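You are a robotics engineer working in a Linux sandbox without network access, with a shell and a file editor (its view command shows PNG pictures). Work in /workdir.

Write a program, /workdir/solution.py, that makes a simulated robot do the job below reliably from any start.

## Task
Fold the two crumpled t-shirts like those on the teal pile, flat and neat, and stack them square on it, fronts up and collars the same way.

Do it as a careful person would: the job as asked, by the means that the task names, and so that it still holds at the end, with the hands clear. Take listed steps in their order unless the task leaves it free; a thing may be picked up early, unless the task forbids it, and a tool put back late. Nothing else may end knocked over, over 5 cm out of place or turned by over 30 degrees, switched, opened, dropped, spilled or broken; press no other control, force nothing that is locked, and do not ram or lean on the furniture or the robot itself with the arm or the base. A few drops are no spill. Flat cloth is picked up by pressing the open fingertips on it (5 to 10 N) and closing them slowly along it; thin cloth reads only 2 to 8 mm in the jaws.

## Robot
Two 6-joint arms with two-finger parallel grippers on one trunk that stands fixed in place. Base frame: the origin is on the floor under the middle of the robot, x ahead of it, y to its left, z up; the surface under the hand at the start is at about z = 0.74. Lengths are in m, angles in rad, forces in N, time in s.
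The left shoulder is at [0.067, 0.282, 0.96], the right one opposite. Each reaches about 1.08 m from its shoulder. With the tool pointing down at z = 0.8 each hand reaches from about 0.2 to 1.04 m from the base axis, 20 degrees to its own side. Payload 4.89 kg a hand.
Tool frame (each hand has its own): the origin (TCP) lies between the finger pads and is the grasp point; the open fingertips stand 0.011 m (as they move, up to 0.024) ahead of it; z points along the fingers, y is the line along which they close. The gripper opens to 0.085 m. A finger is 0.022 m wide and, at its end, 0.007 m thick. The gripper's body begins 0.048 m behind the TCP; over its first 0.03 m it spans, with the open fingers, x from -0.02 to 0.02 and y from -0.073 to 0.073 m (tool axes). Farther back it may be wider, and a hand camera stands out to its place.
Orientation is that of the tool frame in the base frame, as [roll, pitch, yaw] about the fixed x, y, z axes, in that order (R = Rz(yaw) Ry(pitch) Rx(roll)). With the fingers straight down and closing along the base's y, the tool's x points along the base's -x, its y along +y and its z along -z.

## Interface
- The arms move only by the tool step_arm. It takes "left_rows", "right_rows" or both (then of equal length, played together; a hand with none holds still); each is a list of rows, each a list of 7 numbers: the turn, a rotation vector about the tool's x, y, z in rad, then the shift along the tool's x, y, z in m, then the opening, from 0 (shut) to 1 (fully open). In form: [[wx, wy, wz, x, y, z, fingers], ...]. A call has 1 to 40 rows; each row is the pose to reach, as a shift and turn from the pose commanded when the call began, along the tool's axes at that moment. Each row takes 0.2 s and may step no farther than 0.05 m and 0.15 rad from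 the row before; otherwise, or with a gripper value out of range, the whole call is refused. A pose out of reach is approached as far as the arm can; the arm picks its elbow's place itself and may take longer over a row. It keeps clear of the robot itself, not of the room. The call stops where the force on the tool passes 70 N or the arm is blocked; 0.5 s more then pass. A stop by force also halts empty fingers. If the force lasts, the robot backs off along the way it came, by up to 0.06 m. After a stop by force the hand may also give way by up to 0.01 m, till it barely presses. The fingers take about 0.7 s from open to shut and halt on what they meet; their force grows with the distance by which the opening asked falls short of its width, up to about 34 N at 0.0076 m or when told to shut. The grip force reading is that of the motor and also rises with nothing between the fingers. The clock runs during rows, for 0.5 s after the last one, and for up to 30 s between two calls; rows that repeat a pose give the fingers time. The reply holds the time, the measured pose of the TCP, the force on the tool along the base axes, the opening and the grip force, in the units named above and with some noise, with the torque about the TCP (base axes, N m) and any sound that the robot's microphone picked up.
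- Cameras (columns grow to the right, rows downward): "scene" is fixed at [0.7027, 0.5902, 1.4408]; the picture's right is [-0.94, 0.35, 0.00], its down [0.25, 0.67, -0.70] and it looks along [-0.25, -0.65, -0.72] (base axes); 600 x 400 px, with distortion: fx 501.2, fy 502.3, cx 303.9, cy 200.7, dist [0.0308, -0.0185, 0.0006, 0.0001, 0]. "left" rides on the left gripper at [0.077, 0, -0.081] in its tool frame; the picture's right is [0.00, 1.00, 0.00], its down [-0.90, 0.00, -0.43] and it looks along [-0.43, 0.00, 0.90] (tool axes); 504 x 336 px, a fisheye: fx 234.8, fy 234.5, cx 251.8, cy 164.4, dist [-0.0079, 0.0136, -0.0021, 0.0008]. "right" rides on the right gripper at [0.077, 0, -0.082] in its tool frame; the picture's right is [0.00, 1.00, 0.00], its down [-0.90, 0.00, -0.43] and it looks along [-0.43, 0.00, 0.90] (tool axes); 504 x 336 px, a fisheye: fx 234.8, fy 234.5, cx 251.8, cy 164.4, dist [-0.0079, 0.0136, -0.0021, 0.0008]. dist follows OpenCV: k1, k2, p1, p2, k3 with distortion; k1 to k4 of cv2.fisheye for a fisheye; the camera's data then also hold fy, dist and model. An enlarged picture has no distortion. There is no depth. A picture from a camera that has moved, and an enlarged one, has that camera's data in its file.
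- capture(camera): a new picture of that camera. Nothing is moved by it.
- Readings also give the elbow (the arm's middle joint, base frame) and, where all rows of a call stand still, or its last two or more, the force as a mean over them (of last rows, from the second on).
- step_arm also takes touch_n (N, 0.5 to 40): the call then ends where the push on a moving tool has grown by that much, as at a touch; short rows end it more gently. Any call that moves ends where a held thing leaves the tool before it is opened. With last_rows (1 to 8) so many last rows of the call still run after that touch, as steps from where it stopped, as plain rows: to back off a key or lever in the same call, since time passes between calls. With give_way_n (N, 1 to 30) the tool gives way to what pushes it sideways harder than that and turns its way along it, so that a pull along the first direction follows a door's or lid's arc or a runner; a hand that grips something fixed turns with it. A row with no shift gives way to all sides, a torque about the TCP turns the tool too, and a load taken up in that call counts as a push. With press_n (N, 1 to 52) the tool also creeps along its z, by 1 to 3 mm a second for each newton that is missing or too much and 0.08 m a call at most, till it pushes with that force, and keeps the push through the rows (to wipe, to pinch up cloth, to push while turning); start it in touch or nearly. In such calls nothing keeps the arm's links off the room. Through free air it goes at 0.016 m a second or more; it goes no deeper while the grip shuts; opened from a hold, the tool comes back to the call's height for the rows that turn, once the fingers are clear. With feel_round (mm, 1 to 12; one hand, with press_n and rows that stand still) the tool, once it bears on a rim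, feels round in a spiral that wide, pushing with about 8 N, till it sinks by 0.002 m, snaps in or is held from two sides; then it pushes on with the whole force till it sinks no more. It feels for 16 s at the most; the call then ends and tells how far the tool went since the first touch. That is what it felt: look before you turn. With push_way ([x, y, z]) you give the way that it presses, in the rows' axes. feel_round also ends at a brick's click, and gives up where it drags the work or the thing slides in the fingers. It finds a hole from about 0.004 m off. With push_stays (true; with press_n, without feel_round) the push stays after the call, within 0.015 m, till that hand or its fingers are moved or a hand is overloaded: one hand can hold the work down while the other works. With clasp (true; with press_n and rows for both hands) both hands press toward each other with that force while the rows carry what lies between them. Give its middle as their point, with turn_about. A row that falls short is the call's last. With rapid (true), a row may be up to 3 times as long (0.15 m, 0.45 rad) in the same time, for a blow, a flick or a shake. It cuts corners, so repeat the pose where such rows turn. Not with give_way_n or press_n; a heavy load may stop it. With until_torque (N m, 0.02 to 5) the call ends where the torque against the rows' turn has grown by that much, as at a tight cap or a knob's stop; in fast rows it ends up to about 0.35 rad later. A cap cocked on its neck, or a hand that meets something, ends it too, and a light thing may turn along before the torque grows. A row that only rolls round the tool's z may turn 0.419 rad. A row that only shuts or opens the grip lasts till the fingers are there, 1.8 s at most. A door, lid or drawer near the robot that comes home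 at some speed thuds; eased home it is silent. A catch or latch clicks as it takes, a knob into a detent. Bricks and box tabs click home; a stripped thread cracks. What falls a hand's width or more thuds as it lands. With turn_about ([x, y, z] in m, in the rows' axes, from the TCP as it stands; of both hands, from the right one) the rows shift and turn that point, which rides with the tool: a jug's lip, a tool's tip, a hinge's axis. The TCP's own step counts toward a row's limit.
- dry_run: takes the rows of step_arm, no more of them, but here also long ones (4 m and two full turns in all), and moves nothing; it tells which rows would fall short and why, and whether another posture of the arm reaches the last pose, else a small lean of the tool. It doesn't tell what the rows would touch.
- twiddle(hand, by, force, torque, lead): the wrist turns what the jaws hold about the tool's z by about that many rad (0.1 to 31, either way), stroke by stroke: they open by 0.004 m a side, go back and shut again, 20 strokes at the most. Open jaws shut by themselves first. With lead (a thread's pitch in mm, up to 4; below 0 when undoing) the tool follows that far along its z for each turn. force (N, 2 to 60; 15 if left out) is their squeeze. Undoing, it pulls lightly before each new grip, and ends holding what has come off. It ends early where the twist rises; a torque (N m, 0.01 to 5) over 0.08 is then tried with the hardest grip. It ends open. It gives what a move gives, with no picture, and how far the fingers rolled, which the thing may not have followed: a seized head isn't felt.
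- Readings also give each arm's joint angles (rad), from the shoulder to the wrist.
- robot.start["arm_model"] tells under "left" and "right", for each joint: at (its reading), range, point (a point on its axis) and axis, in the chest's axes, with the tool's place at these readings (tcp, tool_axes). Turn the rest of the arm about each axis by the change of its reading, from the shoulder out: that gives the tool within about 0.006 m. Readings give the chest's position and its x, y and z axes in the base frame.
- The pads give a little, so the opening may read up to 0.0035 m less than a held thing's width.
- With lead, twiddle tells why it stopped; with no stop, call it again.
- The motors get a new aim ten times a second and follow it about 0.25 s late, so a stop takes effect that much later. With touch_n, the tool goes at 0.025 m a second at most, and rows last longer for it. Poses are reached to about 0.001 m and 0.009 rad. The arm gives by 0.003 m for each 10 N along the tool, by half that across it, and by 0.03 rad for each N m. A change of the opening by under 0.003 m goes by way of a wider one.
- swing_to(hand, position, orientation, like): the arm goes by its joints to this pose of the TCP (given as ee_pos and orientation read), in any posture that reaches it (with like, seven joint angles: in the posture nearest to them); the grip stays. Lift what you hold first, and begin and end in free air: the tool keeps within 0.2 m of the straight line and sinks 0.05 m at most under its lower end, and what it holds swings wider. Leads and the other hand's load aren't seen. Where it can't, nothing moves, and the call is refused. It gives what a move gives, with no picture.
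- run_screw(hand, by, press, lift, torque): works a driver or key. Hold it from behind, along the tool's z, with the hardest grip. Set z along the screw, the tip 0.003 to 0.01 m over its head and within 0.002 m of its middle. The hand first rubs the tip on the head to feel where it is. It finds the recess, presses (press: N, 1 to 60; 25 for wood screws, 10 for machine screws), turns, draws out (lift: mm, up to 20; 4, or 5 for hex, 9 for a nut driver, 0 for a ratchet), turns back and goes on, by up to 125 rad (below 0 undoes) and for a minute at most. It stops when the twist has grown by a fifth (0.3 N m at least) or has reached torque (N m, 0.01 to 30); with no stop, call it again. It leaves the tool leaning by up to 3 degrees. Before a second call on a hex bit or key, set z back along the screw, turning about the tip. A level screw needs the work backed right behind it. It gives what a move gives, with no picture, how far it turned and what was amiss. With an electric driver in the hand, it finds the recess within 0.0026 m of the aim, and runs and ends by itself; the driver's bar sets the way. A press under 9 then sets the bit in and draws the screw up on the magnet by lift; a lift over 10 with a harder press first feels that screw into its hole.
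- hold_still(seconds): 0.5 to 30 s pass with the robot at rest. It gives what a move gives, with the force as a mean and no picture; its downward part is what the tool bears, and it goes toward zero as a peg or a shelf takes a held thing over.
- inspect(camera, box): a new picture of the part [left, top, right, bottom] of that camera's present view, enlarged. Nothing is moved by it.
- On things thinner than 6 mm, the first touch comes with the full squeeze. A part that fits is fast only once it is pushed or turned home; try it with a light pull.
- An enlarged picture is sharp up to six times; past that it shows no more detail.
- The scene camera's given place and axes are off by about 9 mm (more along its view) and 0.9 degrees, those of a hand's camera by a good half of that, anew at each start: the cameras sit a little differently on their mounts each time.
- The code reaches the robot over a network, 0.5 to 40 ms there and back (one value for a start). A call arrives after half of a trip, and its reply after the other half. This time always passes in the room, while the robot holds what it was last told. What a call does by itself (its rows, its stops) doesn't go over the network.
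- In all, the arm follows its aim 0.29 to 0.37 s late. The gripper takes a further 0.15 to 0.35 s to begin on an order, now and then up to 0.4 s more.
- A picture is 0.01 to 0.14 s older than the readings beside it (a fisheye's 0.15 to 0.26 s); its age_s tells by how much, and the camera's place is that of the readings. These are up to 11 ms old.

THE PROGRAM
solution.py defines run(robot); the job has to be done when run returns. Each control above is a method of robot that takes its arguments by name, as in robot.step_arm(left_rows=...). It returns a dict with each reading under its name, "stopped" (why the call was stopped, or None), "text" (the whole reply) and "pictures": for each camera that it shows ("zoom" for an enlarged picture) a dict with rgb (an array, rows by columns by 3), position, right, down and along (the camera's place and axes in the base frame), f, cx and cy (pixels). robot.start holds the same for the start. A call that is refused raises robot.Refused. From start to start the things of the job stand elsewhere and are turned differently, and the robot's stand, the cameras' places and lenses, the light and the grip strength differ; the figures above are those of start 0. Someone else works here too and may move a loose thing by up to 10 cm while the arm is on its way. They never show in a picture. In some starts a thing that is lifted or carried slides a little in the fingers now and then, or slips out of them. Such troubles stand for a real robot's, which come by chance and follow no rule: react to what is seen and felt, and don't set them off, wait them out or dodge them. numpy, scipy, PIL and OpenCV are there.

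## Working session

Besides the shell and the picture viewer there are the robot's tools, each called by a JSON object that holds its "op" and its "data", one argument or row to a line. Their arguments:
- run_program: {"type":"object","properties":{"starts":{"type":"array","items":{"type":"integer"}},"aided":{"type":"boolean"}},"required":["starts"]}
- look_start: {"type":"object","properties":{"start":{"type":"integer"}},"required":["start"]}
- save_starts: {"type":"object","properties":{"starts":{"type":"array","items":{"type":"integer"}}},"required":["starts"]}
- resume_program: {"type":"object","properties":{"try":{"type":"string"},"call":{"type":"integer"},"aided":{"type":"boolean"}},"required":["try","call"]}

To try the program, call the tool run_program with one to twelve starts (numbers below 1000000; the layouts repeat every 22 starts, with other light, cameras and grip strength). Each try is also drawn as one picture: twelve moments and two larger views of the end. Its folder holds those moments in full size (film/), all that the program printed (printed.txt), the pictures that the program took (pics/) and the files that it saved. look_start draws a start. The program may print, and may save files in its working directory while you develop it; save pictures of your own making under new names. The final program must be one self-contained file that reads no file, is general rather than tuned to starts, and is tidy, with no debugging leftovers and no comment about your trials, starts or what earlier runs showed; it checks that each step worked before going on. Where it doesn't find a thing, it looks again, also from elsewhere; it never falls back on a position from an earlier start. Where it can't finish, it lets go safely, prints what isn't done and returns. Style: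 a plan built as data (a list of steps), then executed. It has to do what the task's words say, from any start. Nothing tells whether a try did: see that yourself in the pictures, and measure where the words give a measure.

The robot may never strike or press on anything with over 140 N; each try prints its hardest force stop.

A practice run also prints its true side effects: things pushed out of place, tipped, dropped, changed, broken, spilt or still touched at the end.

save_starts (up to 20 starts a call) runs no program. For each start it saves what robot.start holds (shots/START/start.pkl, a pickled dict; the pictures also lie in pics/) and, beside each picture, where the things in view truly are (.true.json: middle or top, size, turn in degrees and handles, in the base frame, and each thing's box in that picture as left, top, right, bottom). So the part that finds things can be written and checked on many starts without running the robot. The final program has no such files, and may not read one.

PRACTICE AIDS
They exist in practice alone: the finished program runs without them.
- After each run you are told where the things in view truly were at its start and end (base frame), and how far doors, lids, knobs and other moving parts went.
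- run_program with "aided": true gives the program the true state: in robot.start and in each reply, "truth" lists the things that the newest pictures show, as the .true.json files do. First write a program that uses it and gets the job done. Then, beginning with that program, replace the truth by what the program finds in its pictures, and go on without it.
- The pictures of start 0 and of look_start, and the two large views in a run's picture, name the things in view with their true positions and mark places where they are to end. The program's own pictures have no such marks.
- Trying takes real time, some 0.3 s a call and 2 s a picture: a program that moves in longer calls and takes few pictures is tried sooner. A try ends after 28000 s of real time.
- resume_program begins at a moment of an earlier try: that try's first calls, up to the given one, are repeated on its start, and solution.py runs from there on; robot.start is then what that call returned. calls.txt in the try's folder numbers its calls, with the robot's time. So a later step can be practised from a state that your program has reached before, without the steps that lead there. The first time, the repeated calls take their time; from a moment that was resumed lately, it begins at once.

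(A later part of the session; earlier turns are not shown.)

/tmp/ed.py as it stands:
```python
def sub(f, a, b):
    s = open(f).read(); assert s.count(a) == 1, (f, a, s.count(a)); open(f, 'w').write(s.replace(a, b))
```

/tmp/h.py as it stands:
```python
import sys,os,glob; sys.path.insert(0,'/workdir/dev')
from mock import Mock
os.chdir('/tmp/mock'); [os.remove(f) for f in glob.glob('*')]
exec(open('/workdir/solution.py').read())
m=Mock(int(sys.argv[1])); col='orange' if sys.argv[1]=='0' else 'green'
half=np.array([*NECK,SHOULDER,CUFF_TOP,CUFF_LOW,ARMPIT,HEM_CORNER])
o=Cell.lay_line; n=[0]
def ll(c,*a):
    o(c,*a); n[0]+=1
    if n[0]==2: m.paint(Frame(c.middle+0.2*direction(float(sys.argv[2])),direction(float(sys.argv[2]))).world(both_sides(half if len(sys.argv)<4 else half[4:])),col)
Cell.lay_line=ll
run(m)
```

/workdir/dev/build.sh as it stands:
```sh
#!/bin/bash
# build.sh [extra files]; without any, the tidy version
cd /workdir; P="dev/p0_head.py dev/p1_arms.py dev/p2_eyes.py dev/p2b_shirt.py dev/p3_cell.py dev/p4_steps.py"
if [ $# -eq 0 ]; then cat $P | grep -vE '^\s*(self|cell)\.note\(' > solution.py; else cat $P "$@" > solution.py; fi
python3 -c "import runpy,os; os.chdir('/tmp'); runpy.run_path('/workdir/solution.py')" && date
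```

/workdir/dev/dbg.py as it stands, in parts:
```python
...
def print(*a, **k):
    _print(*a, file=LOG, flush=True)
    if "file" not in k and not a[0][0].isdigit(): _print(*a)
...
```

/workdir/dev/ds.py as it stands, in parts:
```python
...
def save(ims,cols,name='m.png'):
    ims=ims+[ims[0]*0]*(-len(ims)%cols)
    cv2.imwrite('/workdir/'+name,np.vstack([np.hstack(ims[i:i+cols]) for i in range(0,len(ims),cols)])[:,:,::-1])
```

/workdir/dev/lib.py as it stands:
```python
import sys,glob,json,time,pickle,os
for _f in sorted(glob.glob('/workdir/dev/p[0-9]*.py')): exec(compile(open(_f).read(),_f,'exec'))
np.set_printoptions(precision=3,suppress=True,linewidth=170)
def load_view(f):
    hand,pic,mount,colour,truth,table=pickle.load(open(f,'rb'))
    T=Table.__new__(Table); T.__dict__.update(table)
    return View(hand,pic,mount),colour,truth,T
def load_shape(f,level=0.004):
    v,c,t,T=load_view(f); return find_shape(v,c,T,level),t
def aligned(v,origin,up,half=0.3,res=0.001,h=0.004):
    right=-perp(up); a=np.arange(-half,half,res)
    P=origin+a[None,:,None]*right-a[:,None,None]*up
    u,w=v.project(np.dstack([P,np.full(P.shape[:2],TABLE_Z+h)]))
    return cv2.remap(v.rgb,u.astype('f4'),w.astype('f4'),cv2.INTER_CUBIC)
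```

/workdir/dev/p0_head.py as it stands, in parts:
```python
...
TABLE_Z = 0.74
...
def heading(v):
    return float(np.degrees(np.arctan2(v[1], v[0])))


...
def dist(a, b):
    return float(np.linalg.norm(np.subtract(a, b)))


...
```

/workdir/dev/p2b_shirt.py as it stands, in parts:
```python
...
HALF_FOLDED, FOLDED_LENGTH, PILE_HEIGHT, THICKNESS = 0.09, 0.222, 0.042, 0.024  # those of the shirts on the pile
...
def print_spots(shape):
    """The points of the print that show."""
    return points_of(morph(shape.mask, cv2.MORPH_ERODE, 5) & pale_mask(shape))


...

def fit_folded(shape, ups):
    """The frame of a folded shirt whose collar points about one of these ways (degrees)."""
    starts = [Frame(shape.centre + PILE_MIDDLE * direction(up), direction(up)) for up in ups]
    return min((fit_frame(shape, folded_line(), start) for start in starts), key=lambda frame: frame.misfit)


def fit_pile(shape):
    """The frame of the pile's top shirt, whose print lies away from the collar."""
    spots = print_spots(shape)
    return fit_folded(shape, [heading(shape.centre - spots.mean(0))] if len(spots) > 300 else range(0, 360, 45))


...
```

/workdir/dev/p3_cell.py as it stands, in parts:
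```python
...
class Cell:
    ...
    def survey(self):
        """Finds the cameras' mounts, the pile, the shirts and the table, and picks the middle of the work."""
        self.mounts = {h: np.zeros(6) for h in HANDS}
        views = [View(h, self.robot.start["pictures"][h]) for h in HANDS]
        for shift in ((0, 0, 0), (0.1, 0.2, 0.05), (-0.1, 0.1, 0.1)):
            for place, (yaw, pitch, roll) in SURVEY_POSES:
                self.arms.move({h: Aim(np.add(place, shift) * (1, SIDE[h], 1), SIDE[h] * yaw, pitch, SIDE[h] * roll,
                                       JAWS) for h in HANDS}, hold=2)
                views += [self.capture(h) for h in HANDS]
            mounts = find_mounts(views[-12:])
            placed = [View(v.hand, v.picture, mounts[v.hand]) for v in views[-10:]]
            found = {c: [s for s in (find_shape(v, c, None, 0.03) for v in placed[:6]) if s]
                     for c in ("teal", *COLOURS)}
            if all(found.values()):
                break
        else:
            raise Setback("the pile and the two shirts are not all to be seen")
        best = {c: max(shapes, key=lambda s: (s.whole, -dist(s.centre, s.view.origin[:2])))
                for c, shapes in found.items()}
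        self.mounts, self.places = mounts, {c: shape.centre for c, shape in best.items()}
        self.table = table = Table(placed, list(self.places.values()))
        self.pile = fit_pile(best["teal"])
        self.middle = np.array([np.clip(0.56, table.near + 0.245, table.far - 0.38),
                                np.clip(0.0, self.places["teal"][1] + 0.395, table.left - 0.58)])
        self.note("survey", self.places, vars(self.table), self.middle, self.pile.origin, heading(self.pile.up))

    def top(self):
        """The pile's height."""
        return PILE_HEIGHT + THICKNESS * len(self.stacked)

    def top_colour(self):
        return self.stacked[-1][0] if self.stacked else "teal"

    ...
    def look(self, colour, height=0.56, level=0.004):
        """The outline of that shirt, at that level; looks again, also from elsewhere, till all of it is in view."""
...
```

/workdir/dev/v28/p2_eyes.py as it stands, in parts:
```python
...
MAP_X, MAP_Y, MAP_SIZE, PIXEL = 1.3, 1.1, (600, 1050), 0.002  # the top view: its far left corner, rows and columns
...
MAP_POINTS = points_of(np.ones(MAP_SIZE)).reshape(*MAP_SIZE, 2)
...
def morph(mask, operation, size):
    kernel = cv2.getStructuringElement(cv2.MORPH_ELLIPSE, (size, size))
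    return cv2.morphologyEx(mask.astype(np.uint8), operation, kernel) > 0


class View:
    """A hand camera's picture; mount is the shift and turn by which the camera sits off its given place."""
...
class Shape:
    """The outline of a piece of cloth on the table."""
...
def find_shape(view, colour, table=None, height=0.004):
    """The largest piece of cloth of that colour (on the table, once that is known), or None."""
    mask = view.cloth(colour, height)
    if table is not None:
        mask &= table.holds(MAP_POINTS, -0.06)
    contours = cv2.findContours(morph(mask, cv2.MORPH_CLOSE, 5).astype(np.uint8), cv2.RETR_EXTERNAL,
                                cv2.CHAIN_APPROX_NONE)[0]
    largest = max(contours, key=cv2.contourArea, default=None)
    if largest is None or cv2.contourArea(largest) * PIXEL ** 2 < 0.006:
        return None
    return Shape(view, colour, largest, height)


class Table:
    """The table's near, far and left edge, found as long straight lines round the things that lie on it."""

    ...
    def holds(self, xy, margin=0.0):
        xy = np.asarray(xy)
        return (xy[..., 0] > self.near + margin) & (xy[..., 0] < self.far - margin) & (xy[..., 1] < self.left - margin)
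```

```bash
cd /workdir && sed -n 950,1400p solution.py
```

```text
        routes = [route(30, 1), route(30, 0.5), route(15, 1), route(15, 0)]
        self.carry(*self.roomy(routes, 0.024, 0.02 * way), step=SLOW)
        self.let_go(HANDS, 0.024, 0.02 * way)

# ---------------------------------------------------------------- working a shirt open

class Shirt:
    """One of the two shirts: its frame once it lies flat, and the moves that have been tried to get it so."""

    def __init__(self):
        self.colour = self.frame = None
        self.moves = []
        self.drawn = None  # the way that the last move drew it
        self.stackings = 0

    def streak(self, name):
        """How many of the last moves in a row were of that kind."""
        return len(list(takewhile(name.__eq__, reversed(self.moves))))


def look_around(cell, first, second):
    """The shirt nearer to the pile comes first."""
    cell.survey()
    first.colour, second.colour = sorted(COLOURS, key=lambda colour: cell.places[colour][1])


def put_aside(cell, shirt):
    """Takes the heap to the table's left end."""
    spot = np.array([cell.table.near + 0.3, cell.table.left - 0.14])
    shape = cell.look(shirt.colour, level=0.03)
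    heap = shape.centre if shape.outside(shape.centre) < -0.03 else shape.innermost()
    if heap[1] < spot[1] - 0.08:
        cell.arms.move(cell.alone("left", Aim(over(heap, 0.17), arm_plane("left", heap)[0], 0, 0, 0.042)),
                       {"step": SLOW, "left": Aim(over(heap, 0.025))}, {"left": Aim(width=0.0)})
        if not cell.holding():
            cell.pinch({"left": corner_pinch(heap, X, 0, 0.005)})
        cell.carry(*[{"left": Aim(over(xy, height))} for xy, height in ((heap, 0.28), (spot, 0.28), (spot, 0.06))],
                   step=0.11)
        cell.let_go(["left"], 0.07)
        cell.places[shirt.colour] = spot


def flatten(cell, shirt):
    """Takes the best hold that the outline offers, again and again, till the shirt lies flat on its front."""
    if cell.home:
        slide_pile(cell, cell.home)
    while not cell.out_of_time():
        shape = cell.look(shirt.colour)
        drawn, shirt.drawn = shirt.drawn, None
        by_tips = drawn is not None and shirt.streak("ends") > 0
        hem, frame = find_hem(shape, drawn if by_tips else None) if shape.area > 0.06 or by_tips else (None, None)
        collar = next(iter(find_collars(shape)), None) if shape.area > 0.06 else None
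        if shirt.moves and frame and collar and lies_flat(cell, shape, frame, collar, shirt.moves.count("hem")):
            shirt.frame, shirt.moves = frame, []
            return
        holds = good_holds(shirt, shape, hem, frame, collar, drawn) if "line" in (["line"] + shirt.moves)[-8:] else []
        name, lay = next(((name, lay) for name, lay in holds if cell.can_pinch(lay.pinches)), ("line", None))
        shirt.moves.append(name)
        shirt.drawn = cell.spread(*lay) if lay else draw_out(cell, shirt, shape, drawn)
        cell.places[shirt.colour] = cell.middle
    raise Setback("the time is up")


def lies_flat(cell, shape, frame, collar, tries):
    """Whether the shirt is ready to be folded; many tries make it less strict."""
    slack = np.clip((tries - 1) / 4, 0, 1)
    askew, short = np.abs(frame.own(collar.origin))
    return (frame.misfit < 0.0075 and collar.misfit < 0.0035 + 0.002 * slack
            and askew < 0.015 + 0.008 * slack and short < 0.024
            and min(sleeve_cover(shape, frame, side) for side in (1, -1)) > 0.42 - 0.15 * slack
            and abs(wrap(heading(frame.up), 180)) < 15 and not front_up(shape, frame)
            and all(cell.can_pinch(side_pinches(shape, frame, side), 0) for side in (1, -1)))


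Lay = namedtuple("Lay", "pinches most drop way span tilt")  # the arguments of Cell.spread


def good_holds(shirt, shape, hem, frame, collar, drawn):
    """The two-handed holds worth trying, the best first. A hold at the hem leaves the body flattest."""
    if hem:
        tops = [frame.own(edge_along(shape, frame.world((u, -0.2)), frame.up))[1] for u in (-0.11, 0.11)]
        upright = min(tops) > -0.065 and frame.misfit < 0.009
        tucked = min(sleeve_cover(shape, frame, side) for side in (1, -1)) < 0.42 and not front_up(shape, frame)
        if upright and shirt.streak("hem") >= (1 if tucked else 2):
            yield from by_shoulders(shape, frame)
        if shirt.streak("hem") < 3:
            showing = front_up(shape, frame, 0.135) if frame.misfit < 0.012 else front_up(shape)
            yield "hem", by_hem(shape, hem, showing)
    if collar and collar.misfit < (0.0045 if shape.area < 0.11 else 0.006) and shirt.streak("shoulders") < 2:
        yield from by_shoulders(shape, collar)
    if drawn is None:
        return
    if shirt.streak("ends"):
        yield from by_apex(shape, drawn)
    elif not shirt.streak("line"):
        yield from by_low_corners(shape, drawn)
    elif shirt.streak("line") >= 2 and dist(*shape.ends()) > 0.41:
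        yield "ends", Lay(by_side([corner_pinch(*shape.tip(k * Y)) for k in (1, -1)]), 0.54, 0.36, -X, (-0.22, 0.19), 0)


def lay_way(pinches, body, face_up):
    """The way to draw so that the shirt lands on its front; body leads from the held edge into the cloth."""
    body_near = perp(unit(pinches["left"].xy - pinches["right"].xy)) @ body > 0
    return -X if body_near == face_up else X


def by_shoulders(shape, frame):
    """A hold at the two shoulders, if both of them are there."""
    outs = [min(0.15, abs(frame.own(edge_along(shape, frame.world((0, -0.105)), k * frame.across))[0]) - 0.025)
            for k in (1, -1)]
    if min(outs) > 0.1:
        pinches = by_side([edge_pinch(edge_along(shape, frame.world((k * out, -0.105)), frame.up), -frame.up, 0.028)
                           for k, out in zip((1, -1), outs)])
        below = np.mean([frame.own(p.xy)[1] for p in pinches.values()])
        way = lay_way(pinches, -frame.up, front_up(shape, frame))
        yield "shoulders", Lay(pinches, sum(outs) + 0.05, LENGTH + 0.03 + below, way, (-0.22, LENGTH / 2 + below), 30)


def by_hem(shape, hem, face_up):
    """A hold at the hem, as near to its corners as there is cloth for the inner fingers."""
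    points = [next((p for p in run[8:20] if shape.outside(p + 0.028 * hem.inward) < -0.006), run[20])
              for run in (hem.run, hem.run[::-1])]
    pinches = by_side([edge_pinch(point, hem.inward) for point in points])
    return Lay(pinches, 2 * HALF_WIDTH, LENGTH, lay_way(pinches, hem.inward, face_up), (-0.2, 0.2), 30)


def by_corners(shape, tips):
    """A hold at two corners of the outline: those of the hem or, if they are far apart, the two sleeves."""
    pinches = by_side([corner_pinch(*tip) for tip in tips])
    way = lay_way(pinches, shape.centre - tips[0][0], front_up(shape))
    return "corners", Lay(pinches, 0.48, 0.36 if dist(tips[0][0], tips[1][0]) > 0.36 else LENGTH, way, (-0.2, 0.19), 0)


def by_apex(shape, drawn):
    """A shirt held by its ends lands as a triangle. Its apex is a sleeve, or the hem's corner if a side is straight."""
    apex = shape.tip(-drawn)
    ends = sorted((shape.tip(unit(k * Y + 0.3 * drawn)) for k in (1, -1)), key=lambda end: dist(end[0], apex[0]))
    short = polyline([apex[0], ends[0][0]])
    if dist(short[0], short[-1]) > 0.21 and np.abs(shape.outside(short)).max() < 0.018:
        yield by_corners(shape, (apex, ends[0]))
    if dist(ends[1][0], apex[0]) > 0.25:
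        yield by_corners(shape, (apex, ends[1]))


def by_low_corners(shape, drawn):
    """A hold at the two corners that hung lowest."""
    tips = [shape.tip(unit(k * 0.6 * Y - drawn)) for k in (1, -1)]
    if shape.area > 0.075 and dist(tips[0][0], tips[1][0]) > 0.22:
        yield by_corners(shape, tips)


def draw_out(cell, shirt, shape, drawn):
    """Takes the shirt by one point and lays it down as a line.

    Held at the hem, a sleeve hangs lowest; held at that, the hem's far corner: these two are the ends to find."""
    if (beyond_folded(cell.pile, shape.points) < 0).mean() > 0.15:
        return cell.lay_line(take_from_pile(cell, shape))
    offsets = shape.outline - shape.centre
    if drawn is not None and shirt.streak("line") % 3 != 1:
        worth = -offsets @ drawn
    elif drawn is not None and shirt.moves[-2] == "hem":
        worth = offsets @ drawn
    else:
        worth = np.abs(offsets[:, 0]) if shape.area > 0.045 else np.linalg.norm(offsets, axis=1)
    for point in shape.outline[np.argsort(-worth)][::3]:
        pinches = {handiest(point): corner_pinch(point, shape.inward(point))}
        if cell.can_pinch(pinches):
            return cell.lay_line(*cell.pinch(pinches))
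    raise Setback("no edge of the shirt can be reached")


def take_from_pile(cell, shape):
    """Feels for the top of the shirt, well within its outline, and pinches it there; gives the hand."""
    shape = cell.look(shape.colour, 0.42, cell.top())
    xy = shape.innermost()
    hand = handiest(xy)
    cell.arms.move(cell.alone(hand, Aim(over(xy, cell.top() + 0.09), 0, 0, 0, 0.042)), step=BRISK)
    cell.arms.move({hand: Aim(over(xy, 0))}, step=SLOW, touch_n=2)
    cell.pinch({hand: corner_pinch(xy, X, 0, cell.arms.place(hand)[2] - TABLE_Z)})
    return hand


# ---------------------------------------------------------------- folding

def expect_body(cell, shirt, folded):
    """The outline of the shirt, which has to lie flat with these sides folded in."""
    shape = cell.look(shirt.colour)
    halves = [SIDE_FOLD if side in folded else HALF_WIDTH for side in (1, -1)]
    shirt.frame = fit_frame(shape, np.vstack([polyline(both_sides(NECK)), body_line(*halves)]), shirt.frame)
    across = shirt.frame.own(shape.outline)[:, 0]
    if shirt.frame.misfit > 0.008 or any((side * across).max() > SIDE_FOLD + 0.024 for side in folded):
        raise Undone("the sides are not straight")
    return shape


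def side_pinches(shape, frame, side):
    """At the sleeve and at the side, next to the hem. The hand of that side takes the farther place."""
    out = side * frame.across
    own = "left" if out[1] > 0 else "right"
    beside = np.abs(frame.own(shape.outline)[:, 1] + 0.122) < 0.016
    cuff = shape.outline[np.argmax(np.where(beside, shape.outline @ out, -np.inf))]
    hem = frame.own(edge_along(shape, frame.world((side * 0.125, -0.3)), -frame.up))[1]
    edge = frame.world((frame.own(edge_along(shape, frame.world((0, -0.385)), out))[0], hem + 0.022))
    pinches = [edge_pinch(cuff - 0.006 * frame.up, -out, 0.03), edge_pinch(edge, -out, 0.024)]
    return dict(zip((OTHER[own], own), sorted(pinches, key=lambda pinch: pinch.xy[0])))


def fold_side(cell, shirt, side, folded):
    shape, frame = expect_body(cell, shirt, folded), shirt.frame
    cell.fold(side_pinches(shape, frame, side), frame.world((side * SIDE_FOLD, 0)), -side * frame.across,
              dict.fromkeys(HANDS, 0), 0.018, 0.8)


def fold_in_half(cell, shirt):
    """Lays the hem on the collar."""
    shape, frame = expect_body(cell, shirt, (1, -1)), shirt.frame
    hem = [edge_along(shape, frame.world((u, -0.2)), -frame.up) for u in (0.065, -0.065)]
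    cell.fold(by_side([edge_pinch(point, frame.up, 0.028, height=0.003) for point in hem]),
              frame.world((0, -FIRST_FOLD)), frame.up, SIDE_BY_SIDE, 0.026, 0.7)
    cell.places[shirt.colour] = frame.world((0, -FIRST_FOLD / 2))


def expect_package(cell, shirt):
    """The outline of the shirt, which has to lie folded."""
    shape = cell.look(shirt.colour, 0.42, 0.014)
    start = Frame(shape.centre + 0.46 * FIRST_FOLD * shirt.frame.up, shirt.frame.up)
    shirt.frame = fit_frame(shape, body_line(SIDE_FOLD + 0.003, SIDE_FOLD + 0.003, 0.04, FIRST_FOLD), start)
    width, length = np.ptp(shirt.frame.own(shape.outline), axis=0)
    if shirt.frame.misfit > 0.007 or width > 2 * SIDE_FOLD + 0.045 or not 0.19 < length < 0.27:
        raise Undone("the folded shirt is not square")
    return shape


def turn_fold_away(cell, shirt):
    """Spins the folded shirt under the open fingertips till its fold points the way of the pile's collars."""
    arms = cell.arms
    shape = expect_package(cell, shirt)
    degrees = wrap(heading(-cell.pile.up) - heading(shirt.frame.up))
    if abs(degrees) < 25:
        return
    hand, spot = handiest(shape.centre), cell.middle - 0.03 * X
    yaw = arm_plane(hand, shape.centre)[0] - degrees / 2
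    arms.move(cell.alone(hand, Aim(over(shape.centre, 0.11), yaw, 0, 0, 0.07)),
              {"step": SLOW, hand: Aim(over(shape.centre, 0.022))})
    arms.move({hand: Aim(over(shape.centre, 0.004))}, step=SLOW, touch_n=2.5)
    level = arms.place(hand)[2] - TABLE_Z
    arms.move({"rows": 3, hand: Aim()}, {hand: Aim(over(spot, level), yaw + 1.05 * degrees)}, step=SLOW, hold=1,
              press_n=4)
    arms.move({"step": SLOW, hand: Aim(over(spot, 0.04))}, {hand: Aim(over(spot, 0.12))})
    shirt.frame, cell.places[shirt.colour] = Frame(spot, -cell.pile.up), spot


# ---------------------------------------------------------------- stacking

HOLD_WIDTH = 0.132  # between the hands at the fold
LANDING = 0.038  # they begin to lay the shirt down that far beyond the pile's collar
REACHING_ROLL = 30  # with their wrists drawn back by so many degrees
# Ways to lay it down, the neatest first: tilt and pitch, and how far from the right shoulder the pile has to be.
LAYINGS = ((20, 0, 0.51), (-10, 20, 0.465), (-20, 28, 0.0))


def lies_neat(shape, frame, slack):
    """Whether the shirt lies in that frame like those of the pile, with its print showing."""
    chest = np.rint(to_map(frame.world(grid((-0.07, 0.07), (-0.2, -0.07), PIXEL)))).astype(int)
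    return pale_mask(shape)[chest[:, 1], chest[:, 0]].mean() > 0.22 / slack and frame.misfit < 0.01 * slack \
        and beyond_folded(frame, shape.outline).max() < 0.025 * slack


def find_pile(cell):
    """Sets the pile's frame by the shirt on top of it."""
    shape = cell.look(cell.top_colour(), 0.42, cell.top() - 0.006)
    if cell.stacked:
        frame = fit_folded(shape, [heading(cell.pile.up)])
        if not lies_neat(shape, frame, 1.8):
            cell.stacked.pop()
            raise Undone(f"the {shape.colour} shirt on the pile has been disturbed")
        origin, below = frame.world(cell.stacked[-1][1])
        cell.pile = Frame(origin, origin - below)
    else:
        cell.pile = fit_pile(shape)


def slide_pile(cell, goal):
    """Pushes the pile sideways to that frame, with the open fingertips at the foot of its side."""
    arms, shift = cell.arms, cell.pile.own(goal.origin)[0]

    def beside(frame, gap, height=-0.005):
        xy = frame.world((-np.sign(shift) * (HALF_FOLDED + gap), -PILE_MIDDLE))
        return Aim(over(xy, height), heading(frame.up) + 90, 12 * np.sign(shift), 0, JAWS)

    if abs(shift) < 0.012:
        return
    arms.move(cell.alone("right", beside(cell.pile, 0.05, 0.16)), {"step": SLOW, "right": beside(cell.pile, 0.05)})
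    legs = [{"right": beside(cell.pile, 0.01)}, {"right": beside(goal, 0.01)}]
    for _ in range(5):
        if not arms.move(*legs, step=SLOW, touch_n=20):
            break
        legs = legs[-1:]
    cell.pile = Frame(goal.origin + arms.place("right")[:2] - beside(goal, 0.01).p[:2], goal.up)
    cell.places[cell.top_colour()] = cell.pile.world((0, -PILE_MIDDLE))
    arms.move({"right": beside(cell.pile, 0.05, 0.002)}, step=SLOW)
    arms.move({"right": beside(cell.pile, 0.05, 0.16)})


def left_pitch(cell):
    """The pitch with which the left hand reaches over the pile, or None if it does not."""
    far = over(cell.pile.world((HOLD_WIDTH / 2, LANDING)), cell.top() + FOLDED_LENGTH)
    yaw = SIDE_BY_SIDE["left"] + heading(cell.pile.up)
    pitch = level_pitch("left", far, yaw, REACHING_ROLL)
    return pitch if lean_needed("left", far, pointing_down(yaw, pitch, REACHING_ROLL)) < 10 else None


def bring_pile(cell, shirt):
    """Where the left hand does not reach over the pile, slides that up to the shirt for the time being."""
    find_pile(cell)
    if left_pitch(cell) is None:
        cell.home = cell.home or cell.pile
        shift = cell.pile.own(cell.places[shirt.colour])[0] - 0.27
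        slide_pile(cell, Frame(cell.pile.world((shift, 0)), cell.pile.up))
        find_pile(cell)
    if left_pitch(cell) is None:
        raise Setback("the left hand does not reach over the pile")


def return_pile(cell):
    if cell.home:
        slide_pile(cell, cell.home)
        find_pile(cell)
        if abs(cell.home.own(cell.pile.origin)[0]) > 0.02:
            raise Setback("the pile is not back in its place")
        cell.home = None


def stack(cell, shirt):
    """Lifts the shirt by its fold and lays it on the pile, collar first, so that it turns front up.

    The hands keep the pitch that they pinch with, for a twist of the fold lets the sides fall open."""
    shape, frame = expect_package(cell, shirt), shirt.frame
    pile, top, drop, away = cell.pile, cell.top(), FOLDED_LENGTH, -0.025 * cell.pile.up
    yaws = {h: SIDE_BY_SIDE[h] + heading(pile.up) for h in HANDS}

    def above(up, height, **angles):
        return abreast(HANDS, pile.world((0, LANDING + up)), pile.across, HOLD_WIDTH, top + height, **angles)

    def route(tilt, pitch):
        """With the fingertips trailing by tilt in the end, and both wrists leant to the left by that pitch."""
        first, last = ({h: SIDE[h] * degrees for h in HANDS} for degrees in (REACHING_ROLL, tilt))
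        pitches = {"left": max(pitch, left_pitch(cell)), "right": -pitch}
        return [{"step": 0.06, **above(0, drop + 0.05, yaw=yaws, pitch=pitches, roll=first)},
                {"rows": 4, "left": Aim()}, above(0, drop + 0.005), above(0.035 - drop, 0.045, roll=last),
                above(-0.01 - drop, 0.028, roll=last)]

    routes = [route(tilt, pitch) for tilt, pitch, least in LAYINGS if dist(pile.origin, ARM_BASE["right"]) > least]
    legs = cell.roomy(routes, 0.036, away)
    fold = [edge_along(shape, frame.world((k * HOLD_WIDTH / 2, -0.12)), -frame.up) for k in (1, -1)]
    held = cell.pinch(by_side([edge_pinch(point, frame.up, 0.028, 0.012, 0.005) for point in fold]), SIDE_BY_SIDE,
                      {h: legs[0][h].angles[1] for h in HANDS})
    arc = [(0.9 * drop * (1 - np.cos(t)), 0.01 + drop * np.sin(t)) for t in np.radians([15, 30, 45, 60, 75])]
    cell.carry(*[abreast(HANDS, sum(held.values()) / 2 + up * frame.up, -frame.across, HOLD_WIDTH, height)
                 for up, height in arc + [(0.85 * drop, top + drop + 0.07)]], step=SLOW)
    cell.carry(*legs[:2], step=SLOW)
    cell.places[shirt.colour] = pile.world((0, -PILE_MIDDLE))
    cell.carry(*legs[2:], step=0.03)
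    cell.let_go(HANDS, 0.036, away)


def check_stack(cell, shirt):
    """The shirt has to lie folded, front up and square on the pile, and to cover what is under it."""
    pile, slack = cell.pile, 1 + 0.25 * min(shirt.stackings, 2)
    shape = cell.look(shirt.colour, 0.42, cell.top() + THICKNESS - 0.006)
    frame = fit_folded(shape, [heading(pile.up)])
    shift = dist(shape.centre, pile.world((0, -PILE_MIDDLE)))
    angle = wrap(heading(frame.up) - heading(pile.up))
    overhang = beyond_folded(pile, shape.outline).max()
    under = shape.outside(points_of(shape.view.cloth(cell.top_colour(), cell.top())))
    uncovered = np.count_nonzero((0.025 * slack < under) & (under < 0.15)) * PIXEL ** 2
    print(f"the {shirt.colour} shirt lies {1000 * shift:.0f} mm and {angle:.0f} degrees off the pile, "
          f"and juts out by {1000 * overhang:.0f} mm")
    shirt.stackings += 1
    if max(shift / 0.022, abs(angle) / 10, overhang / 0.03, uncovered / 0.0008) > slack \
            or not lies_neat(shape, frame, slack):
        raise Undone("it does not lie neat and square on the pile")
    cell.stacked.append((shirt.colour, frame.own(pile.world([(0, 0), (0, -FOLDED_LENGTH)]))))


def clear_up(cell):
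    """Leaves the pile in its place, and the hands open and clear."""
    cell.empty_hands()
    if cell.home:
        slide_pile(cell, cell.home)
    cell.arms.move({h: cell.resting(h) for h in HANDS})


# ---------------------------------------------------------------- the plan

Step = namedtuple("Step", "name action arguments stage")  # stage: how many shirts were stacked before this one


def make_plan():
    first, second = Shirt(), Shirt()
    plan = [Step("find the pile and the shirts", look_around, (first, second), None),
            Step("put the second shirt aside", put_aside, (second,), 0)]
    for stage, (which, shirt) in enumerate((("first", first), ("second", second))):
        plan += [Step(f"lay the {which} shirt flat", flatten, (shirt,), stage),
                 Step(f"fold one side of the {which} shirt", fold_side, (shirt, 1, ()), stage),
                 Step(f"fold the other side of the {which} shirt", fold_side, (shirt, -1, (1,)), stage),
                 Step(f"fold the {which} shirt in half", fold_in_half, (shirt,), stage),
                 Step(f"turn the {which} shirt to suit the pile", turn_fold_away, (shirt,), stage),
                 Step("have the pile within reach", bring_pile, (shirt,), stage),
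                 Step(f"lay the {which} shirt on the pile", stack, (shirt,), stage),
                 Step(f"check the {which} shirt on the pile", check_stack, (shirt,), stage),
                 Step("have the pile in its place", return_pile, (), stage)]
    return plan


def execute(cell, plan):
    """Works through the plan, and gives the steps that are not done.

    A step is tried again after a setback; after three, or if the shirt has come undone, that shirt is begun anew."""
    index = failures = 0
    while index < len(plan) and failures < 20:
        step = plan[index]
        print(f"{cell.arms.reading['time']:.0f} s: {step.name}")
        try:
            step.action(cell, *step.arguments)
            index, failures = index + 1, 0
        except (Setback, cell.robot.Refused) as why:
            print(f"setback: {why}")
            failures += 1
            cell.empty_hands()
            if isinstance(why, Undone) or failures >= 3:
                index = next((i for i in range(index) if plan[i].stage == len(cell.stacked)), index)
            if cell.out_of_time():
                break
    return plan[index:]


def run(robot):
    cell = Cell(robot)
    left_over = execute(cell, make_plan())
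    clear_up(cell)
    print("not done: " + "; ".join(step.name for step in left_over) if left_over else "done")
```

```bash
cd /workdir && cat dev/fin.py && ls && ls runs 2>/dev/null | tail -5; cat /tmp/w2.py
```

```text
# fin.py RUN [all scale]: pile views (or all looks) of tidy runs
exec(open('/workdir/dev/lib.py').read())
from PIL import Image, ImageDraw
def load(f):
    j=json.load(open(f[:-4]+'.json')); j['rgb']=np.array(Image.open(f).convert('RGB')); j.setdefault('f',j.get('fx'))
    return View(f.split('_')[-1][:-4],j)
rows=[]; ALL=len(sys.argv)>2
for d in sorted(glob.glob(f'/workdir/runs/{sys.argv[1]}*')):
    fs=[f for f in sorted(glob.glob(d+'/pics/*.png')) if 'scene' not in f and not f.split('/')[-1].startswith('000')][10:]; row=[]
    for f in fs:
        v=load(f); c=v.origin[:2]
        if ALL:
            sc=float(sys.argv[2]); im=aligned(v,c+(0.0,0),X,0.33,0.002/sc,0.004)
        else:
            h=v.origin[2]-TABLE_Z
            if h>0.5 or c[1]>-0.15: continue
            im=aligned(v,c,X,0.17,0.001,0.07)
        im=Image.fromarray(im); D=ImageDraw.Draw(im); t=d.split('start')[-1]+' '+f.split('/')[-1][:5]
        D.rectangle([0,0,6*len(t)+4,11],fill=0); D.text((2,0),t,fill=(255,255,0)); row.append(im)
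    per=2000//row[0].size[0]
    rows+=[row[i:i+per] for i in range(0,len(row),per)]
w,h=rows[0][0].size; W=Image.new('RGB',(w*max(map(len,rows)),h*len(rows)))
for j,r in enumerate(rows):
    for i,im in enumerate(r): W.paste(im,(i*w,j*h))
W.save('/workdir/m.png'); print(W.size)
dev
m.png
m2.png
m3.png
m_hand.png
m_scene.png
pics
runs
shots
solution.py
start0
029_start13
029_start14
029_start18
029_start3
029_start5
exec(open('/workdir/dev/lib.py').read())
from PIL import Image
def load(f):
    j=json.load(open(f[:-4]+'.json')); j['rgb']=np.array(Image.open(f).convert('RGB'))
    return View(f.split('_')[-1][:-4],j)
for d in sorted(glob.glob(f'/workdir/runs/{sys.argv[1]}*')):
    fs=[f for f in sorted(glob.glob(d+'/pics/*right.png'))][6:]; o=''
    for f in fs:
        v=load(f)
        if v.origin[2]-TABLE_Z>0.5 or v.origin[1]>-0.15: continue
        for col,h in (('orange',0.084),('green',0.06),('teal',0.036)):
            s=find_shape(v,col,None,h)
            if s and s.area>0.03 and dist(s.centre,v.origin[:2])<0.1:
                (cx,cy),(a,b),ang=cv2.minAreaRect(s.outline.astype('f4')); o+=f' | {col[0]} {min(a,b):.3f}x{max(a,b):.3f} A{s.area:.4f}'; break
    print(d[14:],o)
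```

```bash
cd /workdir && cat dev/lib.py && cat > /tmp/tp.py <<'EOF'
exec(open('/workdir/dev/lib.py').read())
from PIL import Image, ImageDraw
def load(f):
    j=json.load(open(f[:-4]+'.json')); j['rgb']=np.array(Image.open(f).convert('RGB')); j.setdefault('f',j.get('fx'))
    return View(f.split('_')[-1][:-4],j)
ims=[]
for d in sorted(glob.glob('/workdir/runs/028*')+glob.glob('/workdir/runs/027*')+glob.glob('/workdir/runs/026*')+glob.glob('/workdir/runs/025*')):
    fs=[f for f in sorted(glob.glob(d+'/pics/*right.png'))]; o=''; n=0
    for i,f in enumerate(fs):
        v=load(f)
        near=v.origin[2]-TABLE_Z<0.5 and v.origin[1]<-0.15 and i>5
        if not (near or i in (1,2,3)): continue
        s=find_shape(v,'teal',None,0.036 if near else 0.03)
        if s and s.area>0.025 and s.whole:
            hull=cv2.contourArea(cv2.convexHull(s.outline.astype('f4')))
            fr=fit_pile(s)
            o+=f' | {"N" if near else i} sol {s.area/hull:.2f} mis {1000*fr.misfit:.1f} up {heading(fr.up):.0f} sp {len(print_spots(s))}'
            if near and n==0: n=1; ims.append(Image.fromarray(aligned(v,s.centre,X,0.15,0.001,0.036)))
    print(d[14:],o)
w,h=ims[0].size; W=Image.new('RGB',(w*6,h*((len(ims)+5)//6)))
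for i,im in enumerate(ims): W.paste(im,(i%6*w,i//6*h))
W.save('/workdir/m.png')
EOF
python3 /tmp/tp.py
```

```text
import sys,glob,json,time,pickle,os
for _f in sorted(glob.glob('/workdir/dev/p[0-9]*.py')): exec(compile(open(_f).read(),_f,'exec'))
np.set_printoptions(precision=3,suppress=True,linewidth=170)
def load_view(f):
    hand,pic,mount,colour,truth,table=pickle.load(open(f,'rb'))
    T=Table.__new__(Table); T.__dict__.update(table)
    return View(hand,pic,mount),colour,truth,T
def load_shape(f,level=0.004):
    v,c,t,T=load_view(f); return find_shape(v,c,T,level),t
def aligned(v,origin,up,half=0.3,res=0.001,h=0.004):
    right=-perp(up); a=np.arange(-half,half,res)
    P=origin+a[None,:,None]*right-a[:,None,None]*up
    u,w=v.project(np.dstack([P,np.full(P.shape[:2],TABLE_Z+h)]))
    return cv2.remap(v.rgb,u.astype('f4'),w.astype('f4'),cv2.INTER_CUBIC)
025_start22  | 1 sol 0.99 mis 2.2 up 2 sp 1864 | 2 sol 0.83 mis 7.1 up 2 sp 366 | N sol 0.99 mis 2.1 up 2 sp 1794
025_start24  | 1 sol 0.99 mis 2.5 up 1 sp 1953 | 3 sol 0.98 mis 5.4 up 0 sp 1863 | N sol 0.99 mis 2.6 up 2 sp 1781
025_start31  | 1 sol 0.99 mis 3.1 up 1 sp 1951 | 3 sol 0.99 mis 6.5 up -1 sp 1851 | N sol 0.99 mis 2.4 up 1 sp 1808 | N sol 0.99 mis 3.3 up 3 sp 1778
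025_start32  | 1 sol 0.76 mis 7.8 up 1 sp 0 | 2 sol 0.79 mis 7.6 up 1 sp 0 | N sol 0.83 mis 3.7 up 1 sp 377
025_start47  | 1 sol 0.77 mis 7.0 up 2 sp 0 | N sol 0.98 mis 3.6 up 1 sp 1785 | N sol 0.98 mis 3.7 up 1 sp 1764
025_start62  | 1 sol 0.99 mis 2.7 up 1 sp 1947 | 2 sol 0.99 mis 2.2 up 1 sp 1862 | N sol 0.99 mis 2.7 up 2 sp 1783
026_start31  | 1 sol 0.99 mis 3.1 up 1 sp 1943 | 3 sol 0.99 mis 6.4 up -1 sp 1858 | N sol 0.98 mis 2.7 up 1 sp 1816 | N sol 0.98 mis 3.3 up 3 sp 1782 | N sol 0.99 mis 2.9 up 0 sp 1819 | N sol 0.98 mis 2.9 up 3 sp 1766 | N sol 0.99 mis 2.8 up -1 sp 1830 | N sol 0.98 mis 3.1 up 3 sp 1773 | N sol 0.99 mis 2.9 up 1 sp 1838
026_start36  | N sol 0.99 mis 3.5 up 1 sp 1716 | N sol 0.98 mis 4.4 up 4 sp 1722 | N sol 0.99 mis 4.3 up -0 sp 1741 | N sol 0.98 mis 4.6 up 3 sp 1732 | N sol 0.99 mis 4.4 up -1 sp 1758 | N sol 0.98 mis 4.5 up 4 sp 1722 | N sol 0.99 mis 4.0 up 1 sp 1761
027_start10 
027_start13 
027_start14 
027_start18 
027_start3 
027_start5 
028_start11  | 1 sol 0.99 mis 2.2 up 2 sp 1785 | 3 sol 0.98 mis 5.1 up 1 sp 1833 | N sol 0.98 mis 3.0 up 2 sp 1727
028_start20  | 1 sol 0.99 mis 2.0 up 2 sp 1793 | 2 sol 0.84 mis 6.6 up 2 sp 386 | N sol 0.99 mis 2.2 up 2 sp 1688
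028_start21  | 1 sol 0.83 mis 2.0 up 1 sp 357 | 2 sol 0.82 mis 7.1 up 2 sp 221 | N sol 0.99 mis 3.2 up 1 sp 1691
028_start6  | 1 sol 0.99 mis 2.3 up 1 sp 1763 | N sol 0.98 mis 2.2 up 1 sp 1741
028_start7  | 1 sol 0.99 mis 2.4 up 1 sp 1908 | 2 sol 0.83 mis 6.2 up 1 sp 357 | 3 sol 0.98 mis 3.3 up 1 sp 1855 | N sol 0.98 mis 3.7 up 1 sp 1743
028_start8  | 1 sol 0.99 mis 2.4 up 1 sp 1708 | N sol 0.99 mis 2.7 up 1 sp 1646
```

View /workdir/m.png

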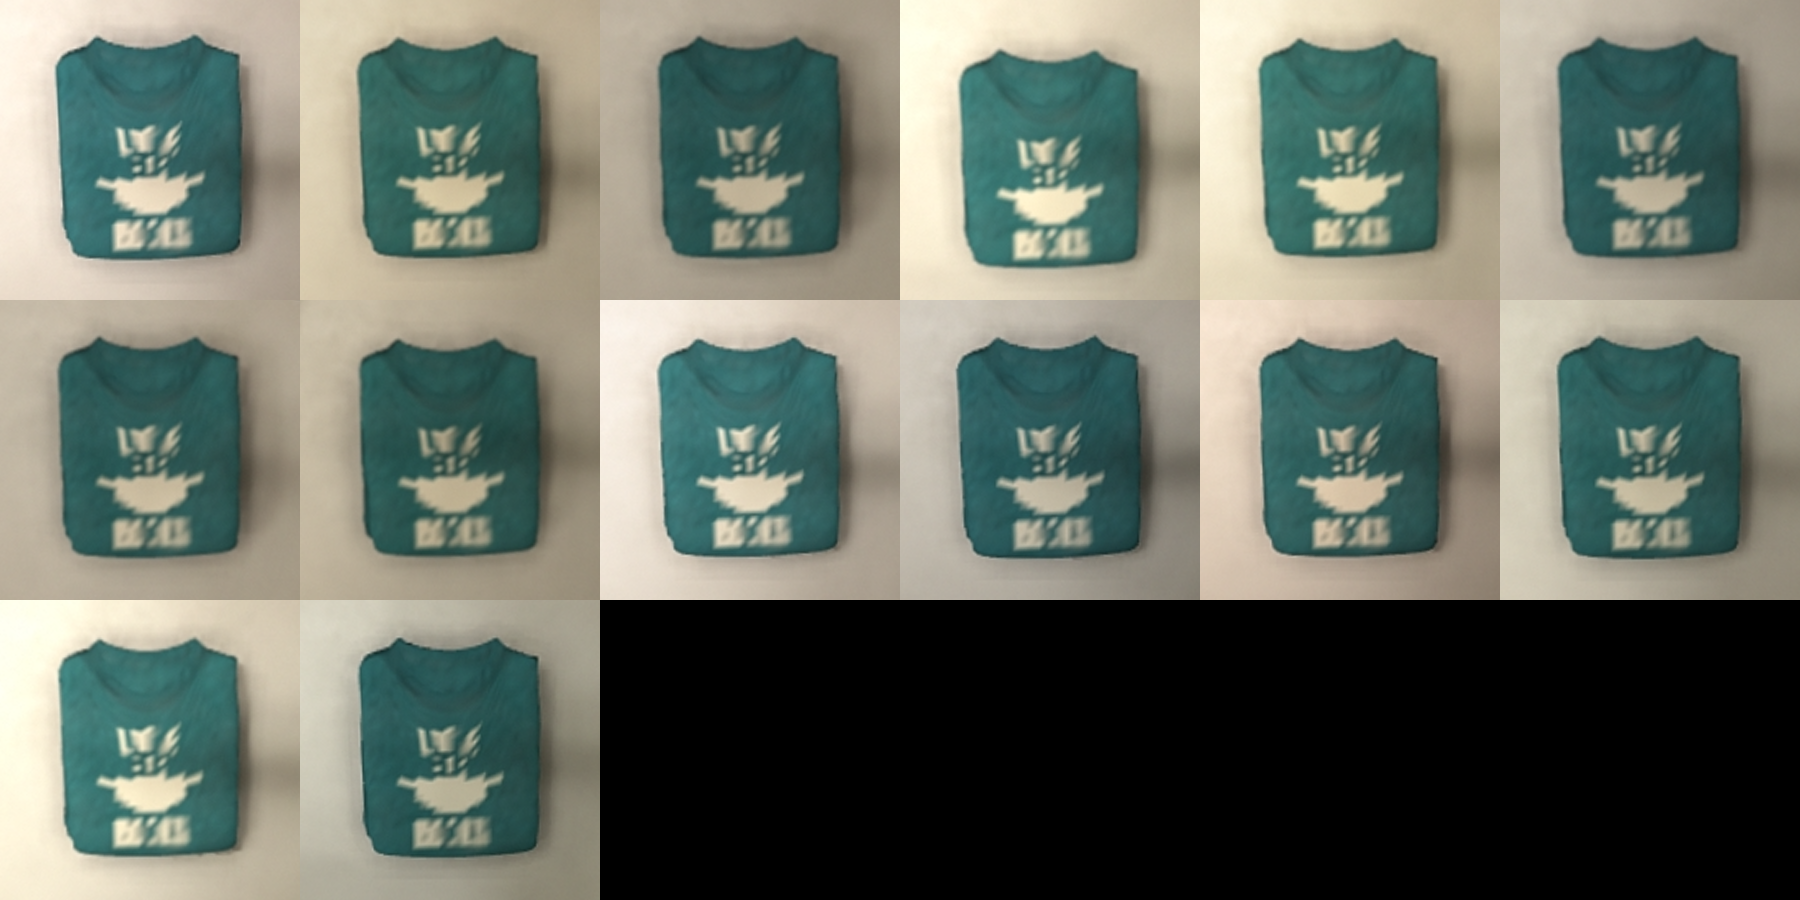

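```bash
cd /workdir && cat > /tmp/e30.py <<'EOF'
exec(open('/tmp/ed.py').read())
sub('dev/p2_eyes.py', '''    if table is not None:
        mask &= table.holds(MAP_POINTS, -0.06)
    contours = cv2.findContours(morph(mask, cv2.MORPH_CLOSE, 5).astype(np.uint8), cv2.RETR_EXTERNAL,
                                cv2.CHAIN_APPROX_NONE)[0]
    largest = max(contours, key=cv2.contourArea, default=None)
    if largest is None or cv2.contourArea(largest) * PIXEL ** 2 < 0.006:
        return None
    return Shape(view, colour, largest, height)
''', '''    if table is not None:
        mask &= table.holds(MAP_POINTS, -0.06)
    contour = largest_contour(morph(mask, cv2.MORPH_CLOSE, 5))
    if contour is None or cv2.contourArea(contour) * PIXEL ** 2 < 0.006:
        return None
    return Shape(view, colour, contour, height)


def largest_contour(mask):
    contours = cv2.findContours(mask.astype(np.uint8), cv2.RETR_EXTERNAL, cv2.CHAIN_APPROX_NONE)[0]
    return max(contours, key=cv2.contourArea, default=None)
''')
sub('dev/p2b_shirt.py', '''def fit_folded(shape, ups):''', '''def with_print(shape):
    """The outline of a folded shirt, closed where its print runs out to the edge: that bay is deeper than the neck."""
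    hull = cv2.fillConvexPoly(np.zeros(MAP_SIZE, np.uint8), cv2.convexHull(largest_contour(shape.mask)), 1) > 0
    bays = cv2.connectedComponents((hull & ~shape.mask).astype(np.uint8), connectivity=4)[1]
    deep = np.isin(bays, bays[morph(hull, cv2.MORPH_ERODE, 27) & ~shape.mask])
    return Shape(shape.view, shape.colour, largest_contour(shape.mask | deep), shape.height)


def fit_folded(shape, ups):''')
sub('dev/p3_cell.py', 'self.pile = fit_pile(best["teal"])', 'self.pile = fit_pile(with_print(best["teal"]))')
sub('dev/p4_steps.py', 'shape = cell.look(cell.top_colour(), 0.42, cell.top() - 0.006)', 'shape = with_print(cell.look(cell.top_colour(), 0.42, cell.top() - 0.006))')
sub('dev/p4_steps.py', 'shape = cell.look(shirt.colour, 0.42, cell.top() + THICKNESS - 0.006)', 'shape = with_print(cell.look(shirt.colour, 0.42, cell.top() + THICKNESS - 0.006))')
EOF
python3 /tmp/e30.py && cat > /tmp/tp.py <<'EOF'
exec(open('/workdir/dev/lib.py').read())
from PIL import Image, ImageDraw
def load(f):
    j=json.load(open(f[:-4]+'.json')); j['rgb']=np.array(Image.open(f).convert('RGB')); j.setdefault('f',j.get('fx'))
    return View(f.split('_')[-1][:-4],j)
for d in sorted(glob.glob('/workdir/runs/028*')+glob.glob('/workdir/runs/025*')):
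    fs=[f for f in sorted(glob.glob(d+'/pics/*right.png'))]; o=''; n=0
    for i,f in enumerate(fs):
        v=load(f)
        near=v.origin[2]-TABLE_Z<0.5 and v.origin[1]<-0.15 and i>5
        if not (near or i in (1,2,3)): continue
        for col,h in (('teal',0.036),('orange',0.07),('green',0.07)):
            if col!='teal' and not near: continue
            s=find_shape(v,col,None,h)
            if s and s.area>0.025 and s.whole and (not near or dist(s.centre,v.origin[:2])<0.1):
                s2=with_print(s)
                fr=fit_pile(s2) if col=='teal' else fit_folded(s2,[0])
                o+=f' | {col[0]}{"N" if near else i} {s.area/s2.area:.2f} m{1000*fr.misfit:.1f} u{heading(fr.up):.0f} s{len(print_spots(s2))}'
    print(d[14:],o)
EOF
python3 /tmp/tp.py
```

```text
025_start22  | t1 1.00 m2.0 u2 s1821 | t2 0.84 m3.0 u2 s1766 | tN 1.00 m2.1 u2 s1794 | gN 1.00 m7.1 u2 s1654
025_start24  | t1 1.00 m2.6 u1 s1900 | t3 1.00 m4.8 u0 s1776 | tN 1.00 m2.6 u2 s1781 | gN 1.00 m6.0 u3 s1647 | gN 1.00 m5.9 u3 s1651 | oN 1.00 m6.7 u2 s1664
025_start31  | t1 1.00 m3.2 u1 s1901 | t3 1.00 m5.9 u-1 s1771 | tN 1.00 m2.4 u1 s1808 | tN 1.00 m3.3 u3 s1778 | gN 1.00 m5.6 u3 s1644 | gN 1.00 m5.6 u3 s1660 | gN 1.00 m5.9 u2 s1662 | gN 1.00 m6.0 u1 s1666 | gN 1.00 m5.9 u1 s1671 | gN 1.00 m4.8 u2 s1652 | oN 1.00 m6.1 u4 s1765 | oN 1.00 m5.9 u2 s1774
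025_start32  | t1 0.77 m3.4 u1 s1962 | t2 0.79 m3.0 u2 s1867 | tN 0.84 m3.7 u1 s1801 | gN 0.86 m7.2 u-1 s1631 | gN 0.86 m7.1 u-1 s1646 | oN 1.00 m7.8 u-3 s1646
025_start47  | t1 0.77 m2.6 u1 s1940 | tN 1.00 m3.6 u1 s1785 | gN 1.00 m4.4 u5 s1615 | tN 1.00 m3.7 u1 s1764 | gN 1.00 m3.3 u2 s1570 | oN 1.00 m6.1 u3 s1532
025_start62  | t1 1.00 m3.4 u1 s1895 | t2 1.00 m2.5 u1 s1820 | tN 1.00 m2.7 u2 s1783 | gN 1.00 m5.1 u5 s1666 | gN 1.00 m4.9 u5 s1689 | oN 1.00 m10.0 u-1 s1795
028_start11  | t1 1.00 m2.4 u2 s1733 | t3 1.00 m4.3 u1 s1750 | tN 1.00 m3.0 u2 s1727 | gN 1.00 m3.4 u-0 s1508 | gN 1.00 m3.5 u-0 s1526 | oN 1.00 m6.9 u4 s1643
028_start20  | t1 1.00 m2.1 u2 s1739 | t2 0.85 m2.7 u2 s1670 | tN 1.00 m2.2 u2 s1688 | gN 1.00 m6.3 u1 s1628 | gN 1.00 m6.1 u2 s1619 | oN 1.00 m7.3 u-1 s1715
028_start21  | t1 0.83 m2.2 u1 s1762 | t2 0.85 m2.6 u1 s1625 | tN 1.00 m3.2 u1 s1691 | gN 1.00 m5.3 u4 s1571 | gN 1.00 m5.3 u4 s1573 | oN 1.00 m6.9 u-2 s1547
028_start6  | t1 1.00 m2.2 u1 s1722 | tN 1.00 m2.2 u1 s1741 | gN 1.00 m5.8 u2 s1633 | gN 1.00 m5.9 u3 s1628 | oN 1.00 m8.2 u0 s1696
028_start7  | t1 1.00 m3.0 u1 s1857 | t2 0.81 m2.5 u1 s1699 | t3 1.00 m3.3 u1 s1764 | tN 1.00 m3.7 u1 s1743 | gN 1.00 m7.4 u-1 s1519 | gN 1.00 m7.3 u-1 s1529 | oN 1.00 m4.5 u-1 s1695
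028_start8  | t1 0.85 m2.0 u1 s1666 | tN 1.00 m2.7 u1 s1646 | gN 1.00 m6.2 u-3 s1423 | gN 1.00 m6.2 u-2 s1438 | oN 1.00 m9.5 u-4 s1714 | oN 1.00 m8.1 u-4 s1698 | gN 1.00 m5.4 u-2 s1355 | oN 1.00 m7.4 u-1 s1642
```

```bash
cd /workdir && cat dev/h.py && dev/build.sh dev/dbg.py && (for s in "10 0" "9 180"; do timeout 280 python3 dev/h.py $s 2>&1 | tail -22 & done; wait)
```

```text
import sys,os,glob; sys.path.insert(0,'/workdir/dev')
from mock import Mock
os.makedirs('/tmp/mock',exist_ok=True); os.chdir('/tmp/mock'); [os.remove(f) for f in glob.glob('*')]
exec(open('/workdir/solution.py').read())
m=Mock(int(sys.argv[1])); UP=direction(float(sys.argv[2])); G={}
half=np.array([*NECK,SHOULDER,CUFF_TOP,CUFF_LOW,ARMPIT,(HALF_WIDTH,-LENGTH)]); cut=np.array([*NECK,(0.09,-0.03),(0.09,-LENGTH)])
def after(name, fn, cls=None):
    o = getattr(cls,name) if cls else globals()[name]
    def g(*a):
        r=o(*a); fn(*a); return r
    setattr(cls,name,g) if cls else globals().__setitem__(name,g)
F=lambda c: Frame(c.middle+0.212*UP,UP)
out=lambda l,r: np.vstack([r[::-1]*(-1,1),l])
after('draw_out',lambda c,sh,*a: m.paint(Frame(c.middle+0.2*direction(float(sys.argv[2])+30),direction(float(sys.argv[2])+30)).world(out(half,half)),sh.colour) or G.update(col=sh.colour))
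after('spread',lambda c,*a: m.paint(F(c).world(out(half,half)),G['col']),Cell)
after('fold_side',lambda c,sh,side,folded: m.paint(F(c).world(out(cut,cut if folded else half)),sh.colour))
box=np.array([(0.09,0.02),(-0.09,0.02),(-0.09,-0.206),(0.09,-0.206)])
after('fold_in_half',lambda c,sh: m.paint(F(c).world(box),sh.colour))
after('turn_fold_away',lambda c,sh: UP[0]>0 and m.paint(Frame(c.middle-0.125*X,-X).world(box),sh.colour))
after('stack',lambda c,sh: m.paint(c.pile.world(out(*[np.array([*NECK,(0.09,-0.035),(0.09,-0.222)])]*2)),sh.colour))
_cs=check_stack
def check_stack(c,sh):
    try: _cs(c,sh)
    except Undone: c.stacked.append((sh.colour,c.pile))
_mv=Arms.move
def mv(a,*l,**k):
    r=_mv(a,*l,**k); P={h:a.place(h) for h in HANDS}
    tilt={h:round(np.degrees(np.arccos(-a.axes(h)[2,2]))) for h in HANDS}; cl=clearance(P)
    if cl<0.125 or any(tilt[h]>40 for h in HANDS): print(f'   !! t={m.t:.0f} clearance {cl:.3f}',tilt,{h:P[h].round(2).tolist() for h in HANDS})
    return r
Arms.move=mv
_pl=make_plan
def make_plan(): return _pl()[:9]
run(m); _print('mock time',round(m.t))
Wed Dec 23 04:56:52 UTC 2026
   !! t=105 clearance 0.115 {'left': 34, 'right': 34} {'left': [0.3, -0.27, 0.81], 'right': [0.3, -0.4, 0.81]}
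   !! t=107 clearance 0.109 {'left': 34, 'right': 34} {'left': [0.27, -0.27, 0.92], 'right': [0.27, -0.4, 0.92]}
done
mock time 109
setback: the left hand does not reach over the pile
setback: the left hand does not reach over the pile
setback: the left hand does not reach over the pile
setback: the orange shirt is not to be seen
setback: the orange shirt is not to be seen
setback: the orange shirt is not to be seen
setback: the orange shirt is not to be seen
setback: the orange shirt is not to be seen
setback: the orange shirt is not to be seen
setback: the orange shirt is not to be seen
setback: the orange shirt is not to be seen
setback: the orange shirt is not to be seen
setback: the orange shirt is not to be seen
setback: the orange shirt is not to be seen
setback: the orange shirt is not to be seen
setback: the orange shirt is not to be seen
setback: the orange shirt is not to be seen
setback: the orange shirt is not to be seen
setback: the orange shirt is not to be seen
setback: the orange shirt is not to be seen
not done: put the second shirt aside; lay the first shirt flat; fold one side of the first shirt; fold the other side of the first shirt; fold the first shirt in half; turn the first shirt to suit the pile; have the pile within reach; lay the first shirt on the pile
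mock time 267
```

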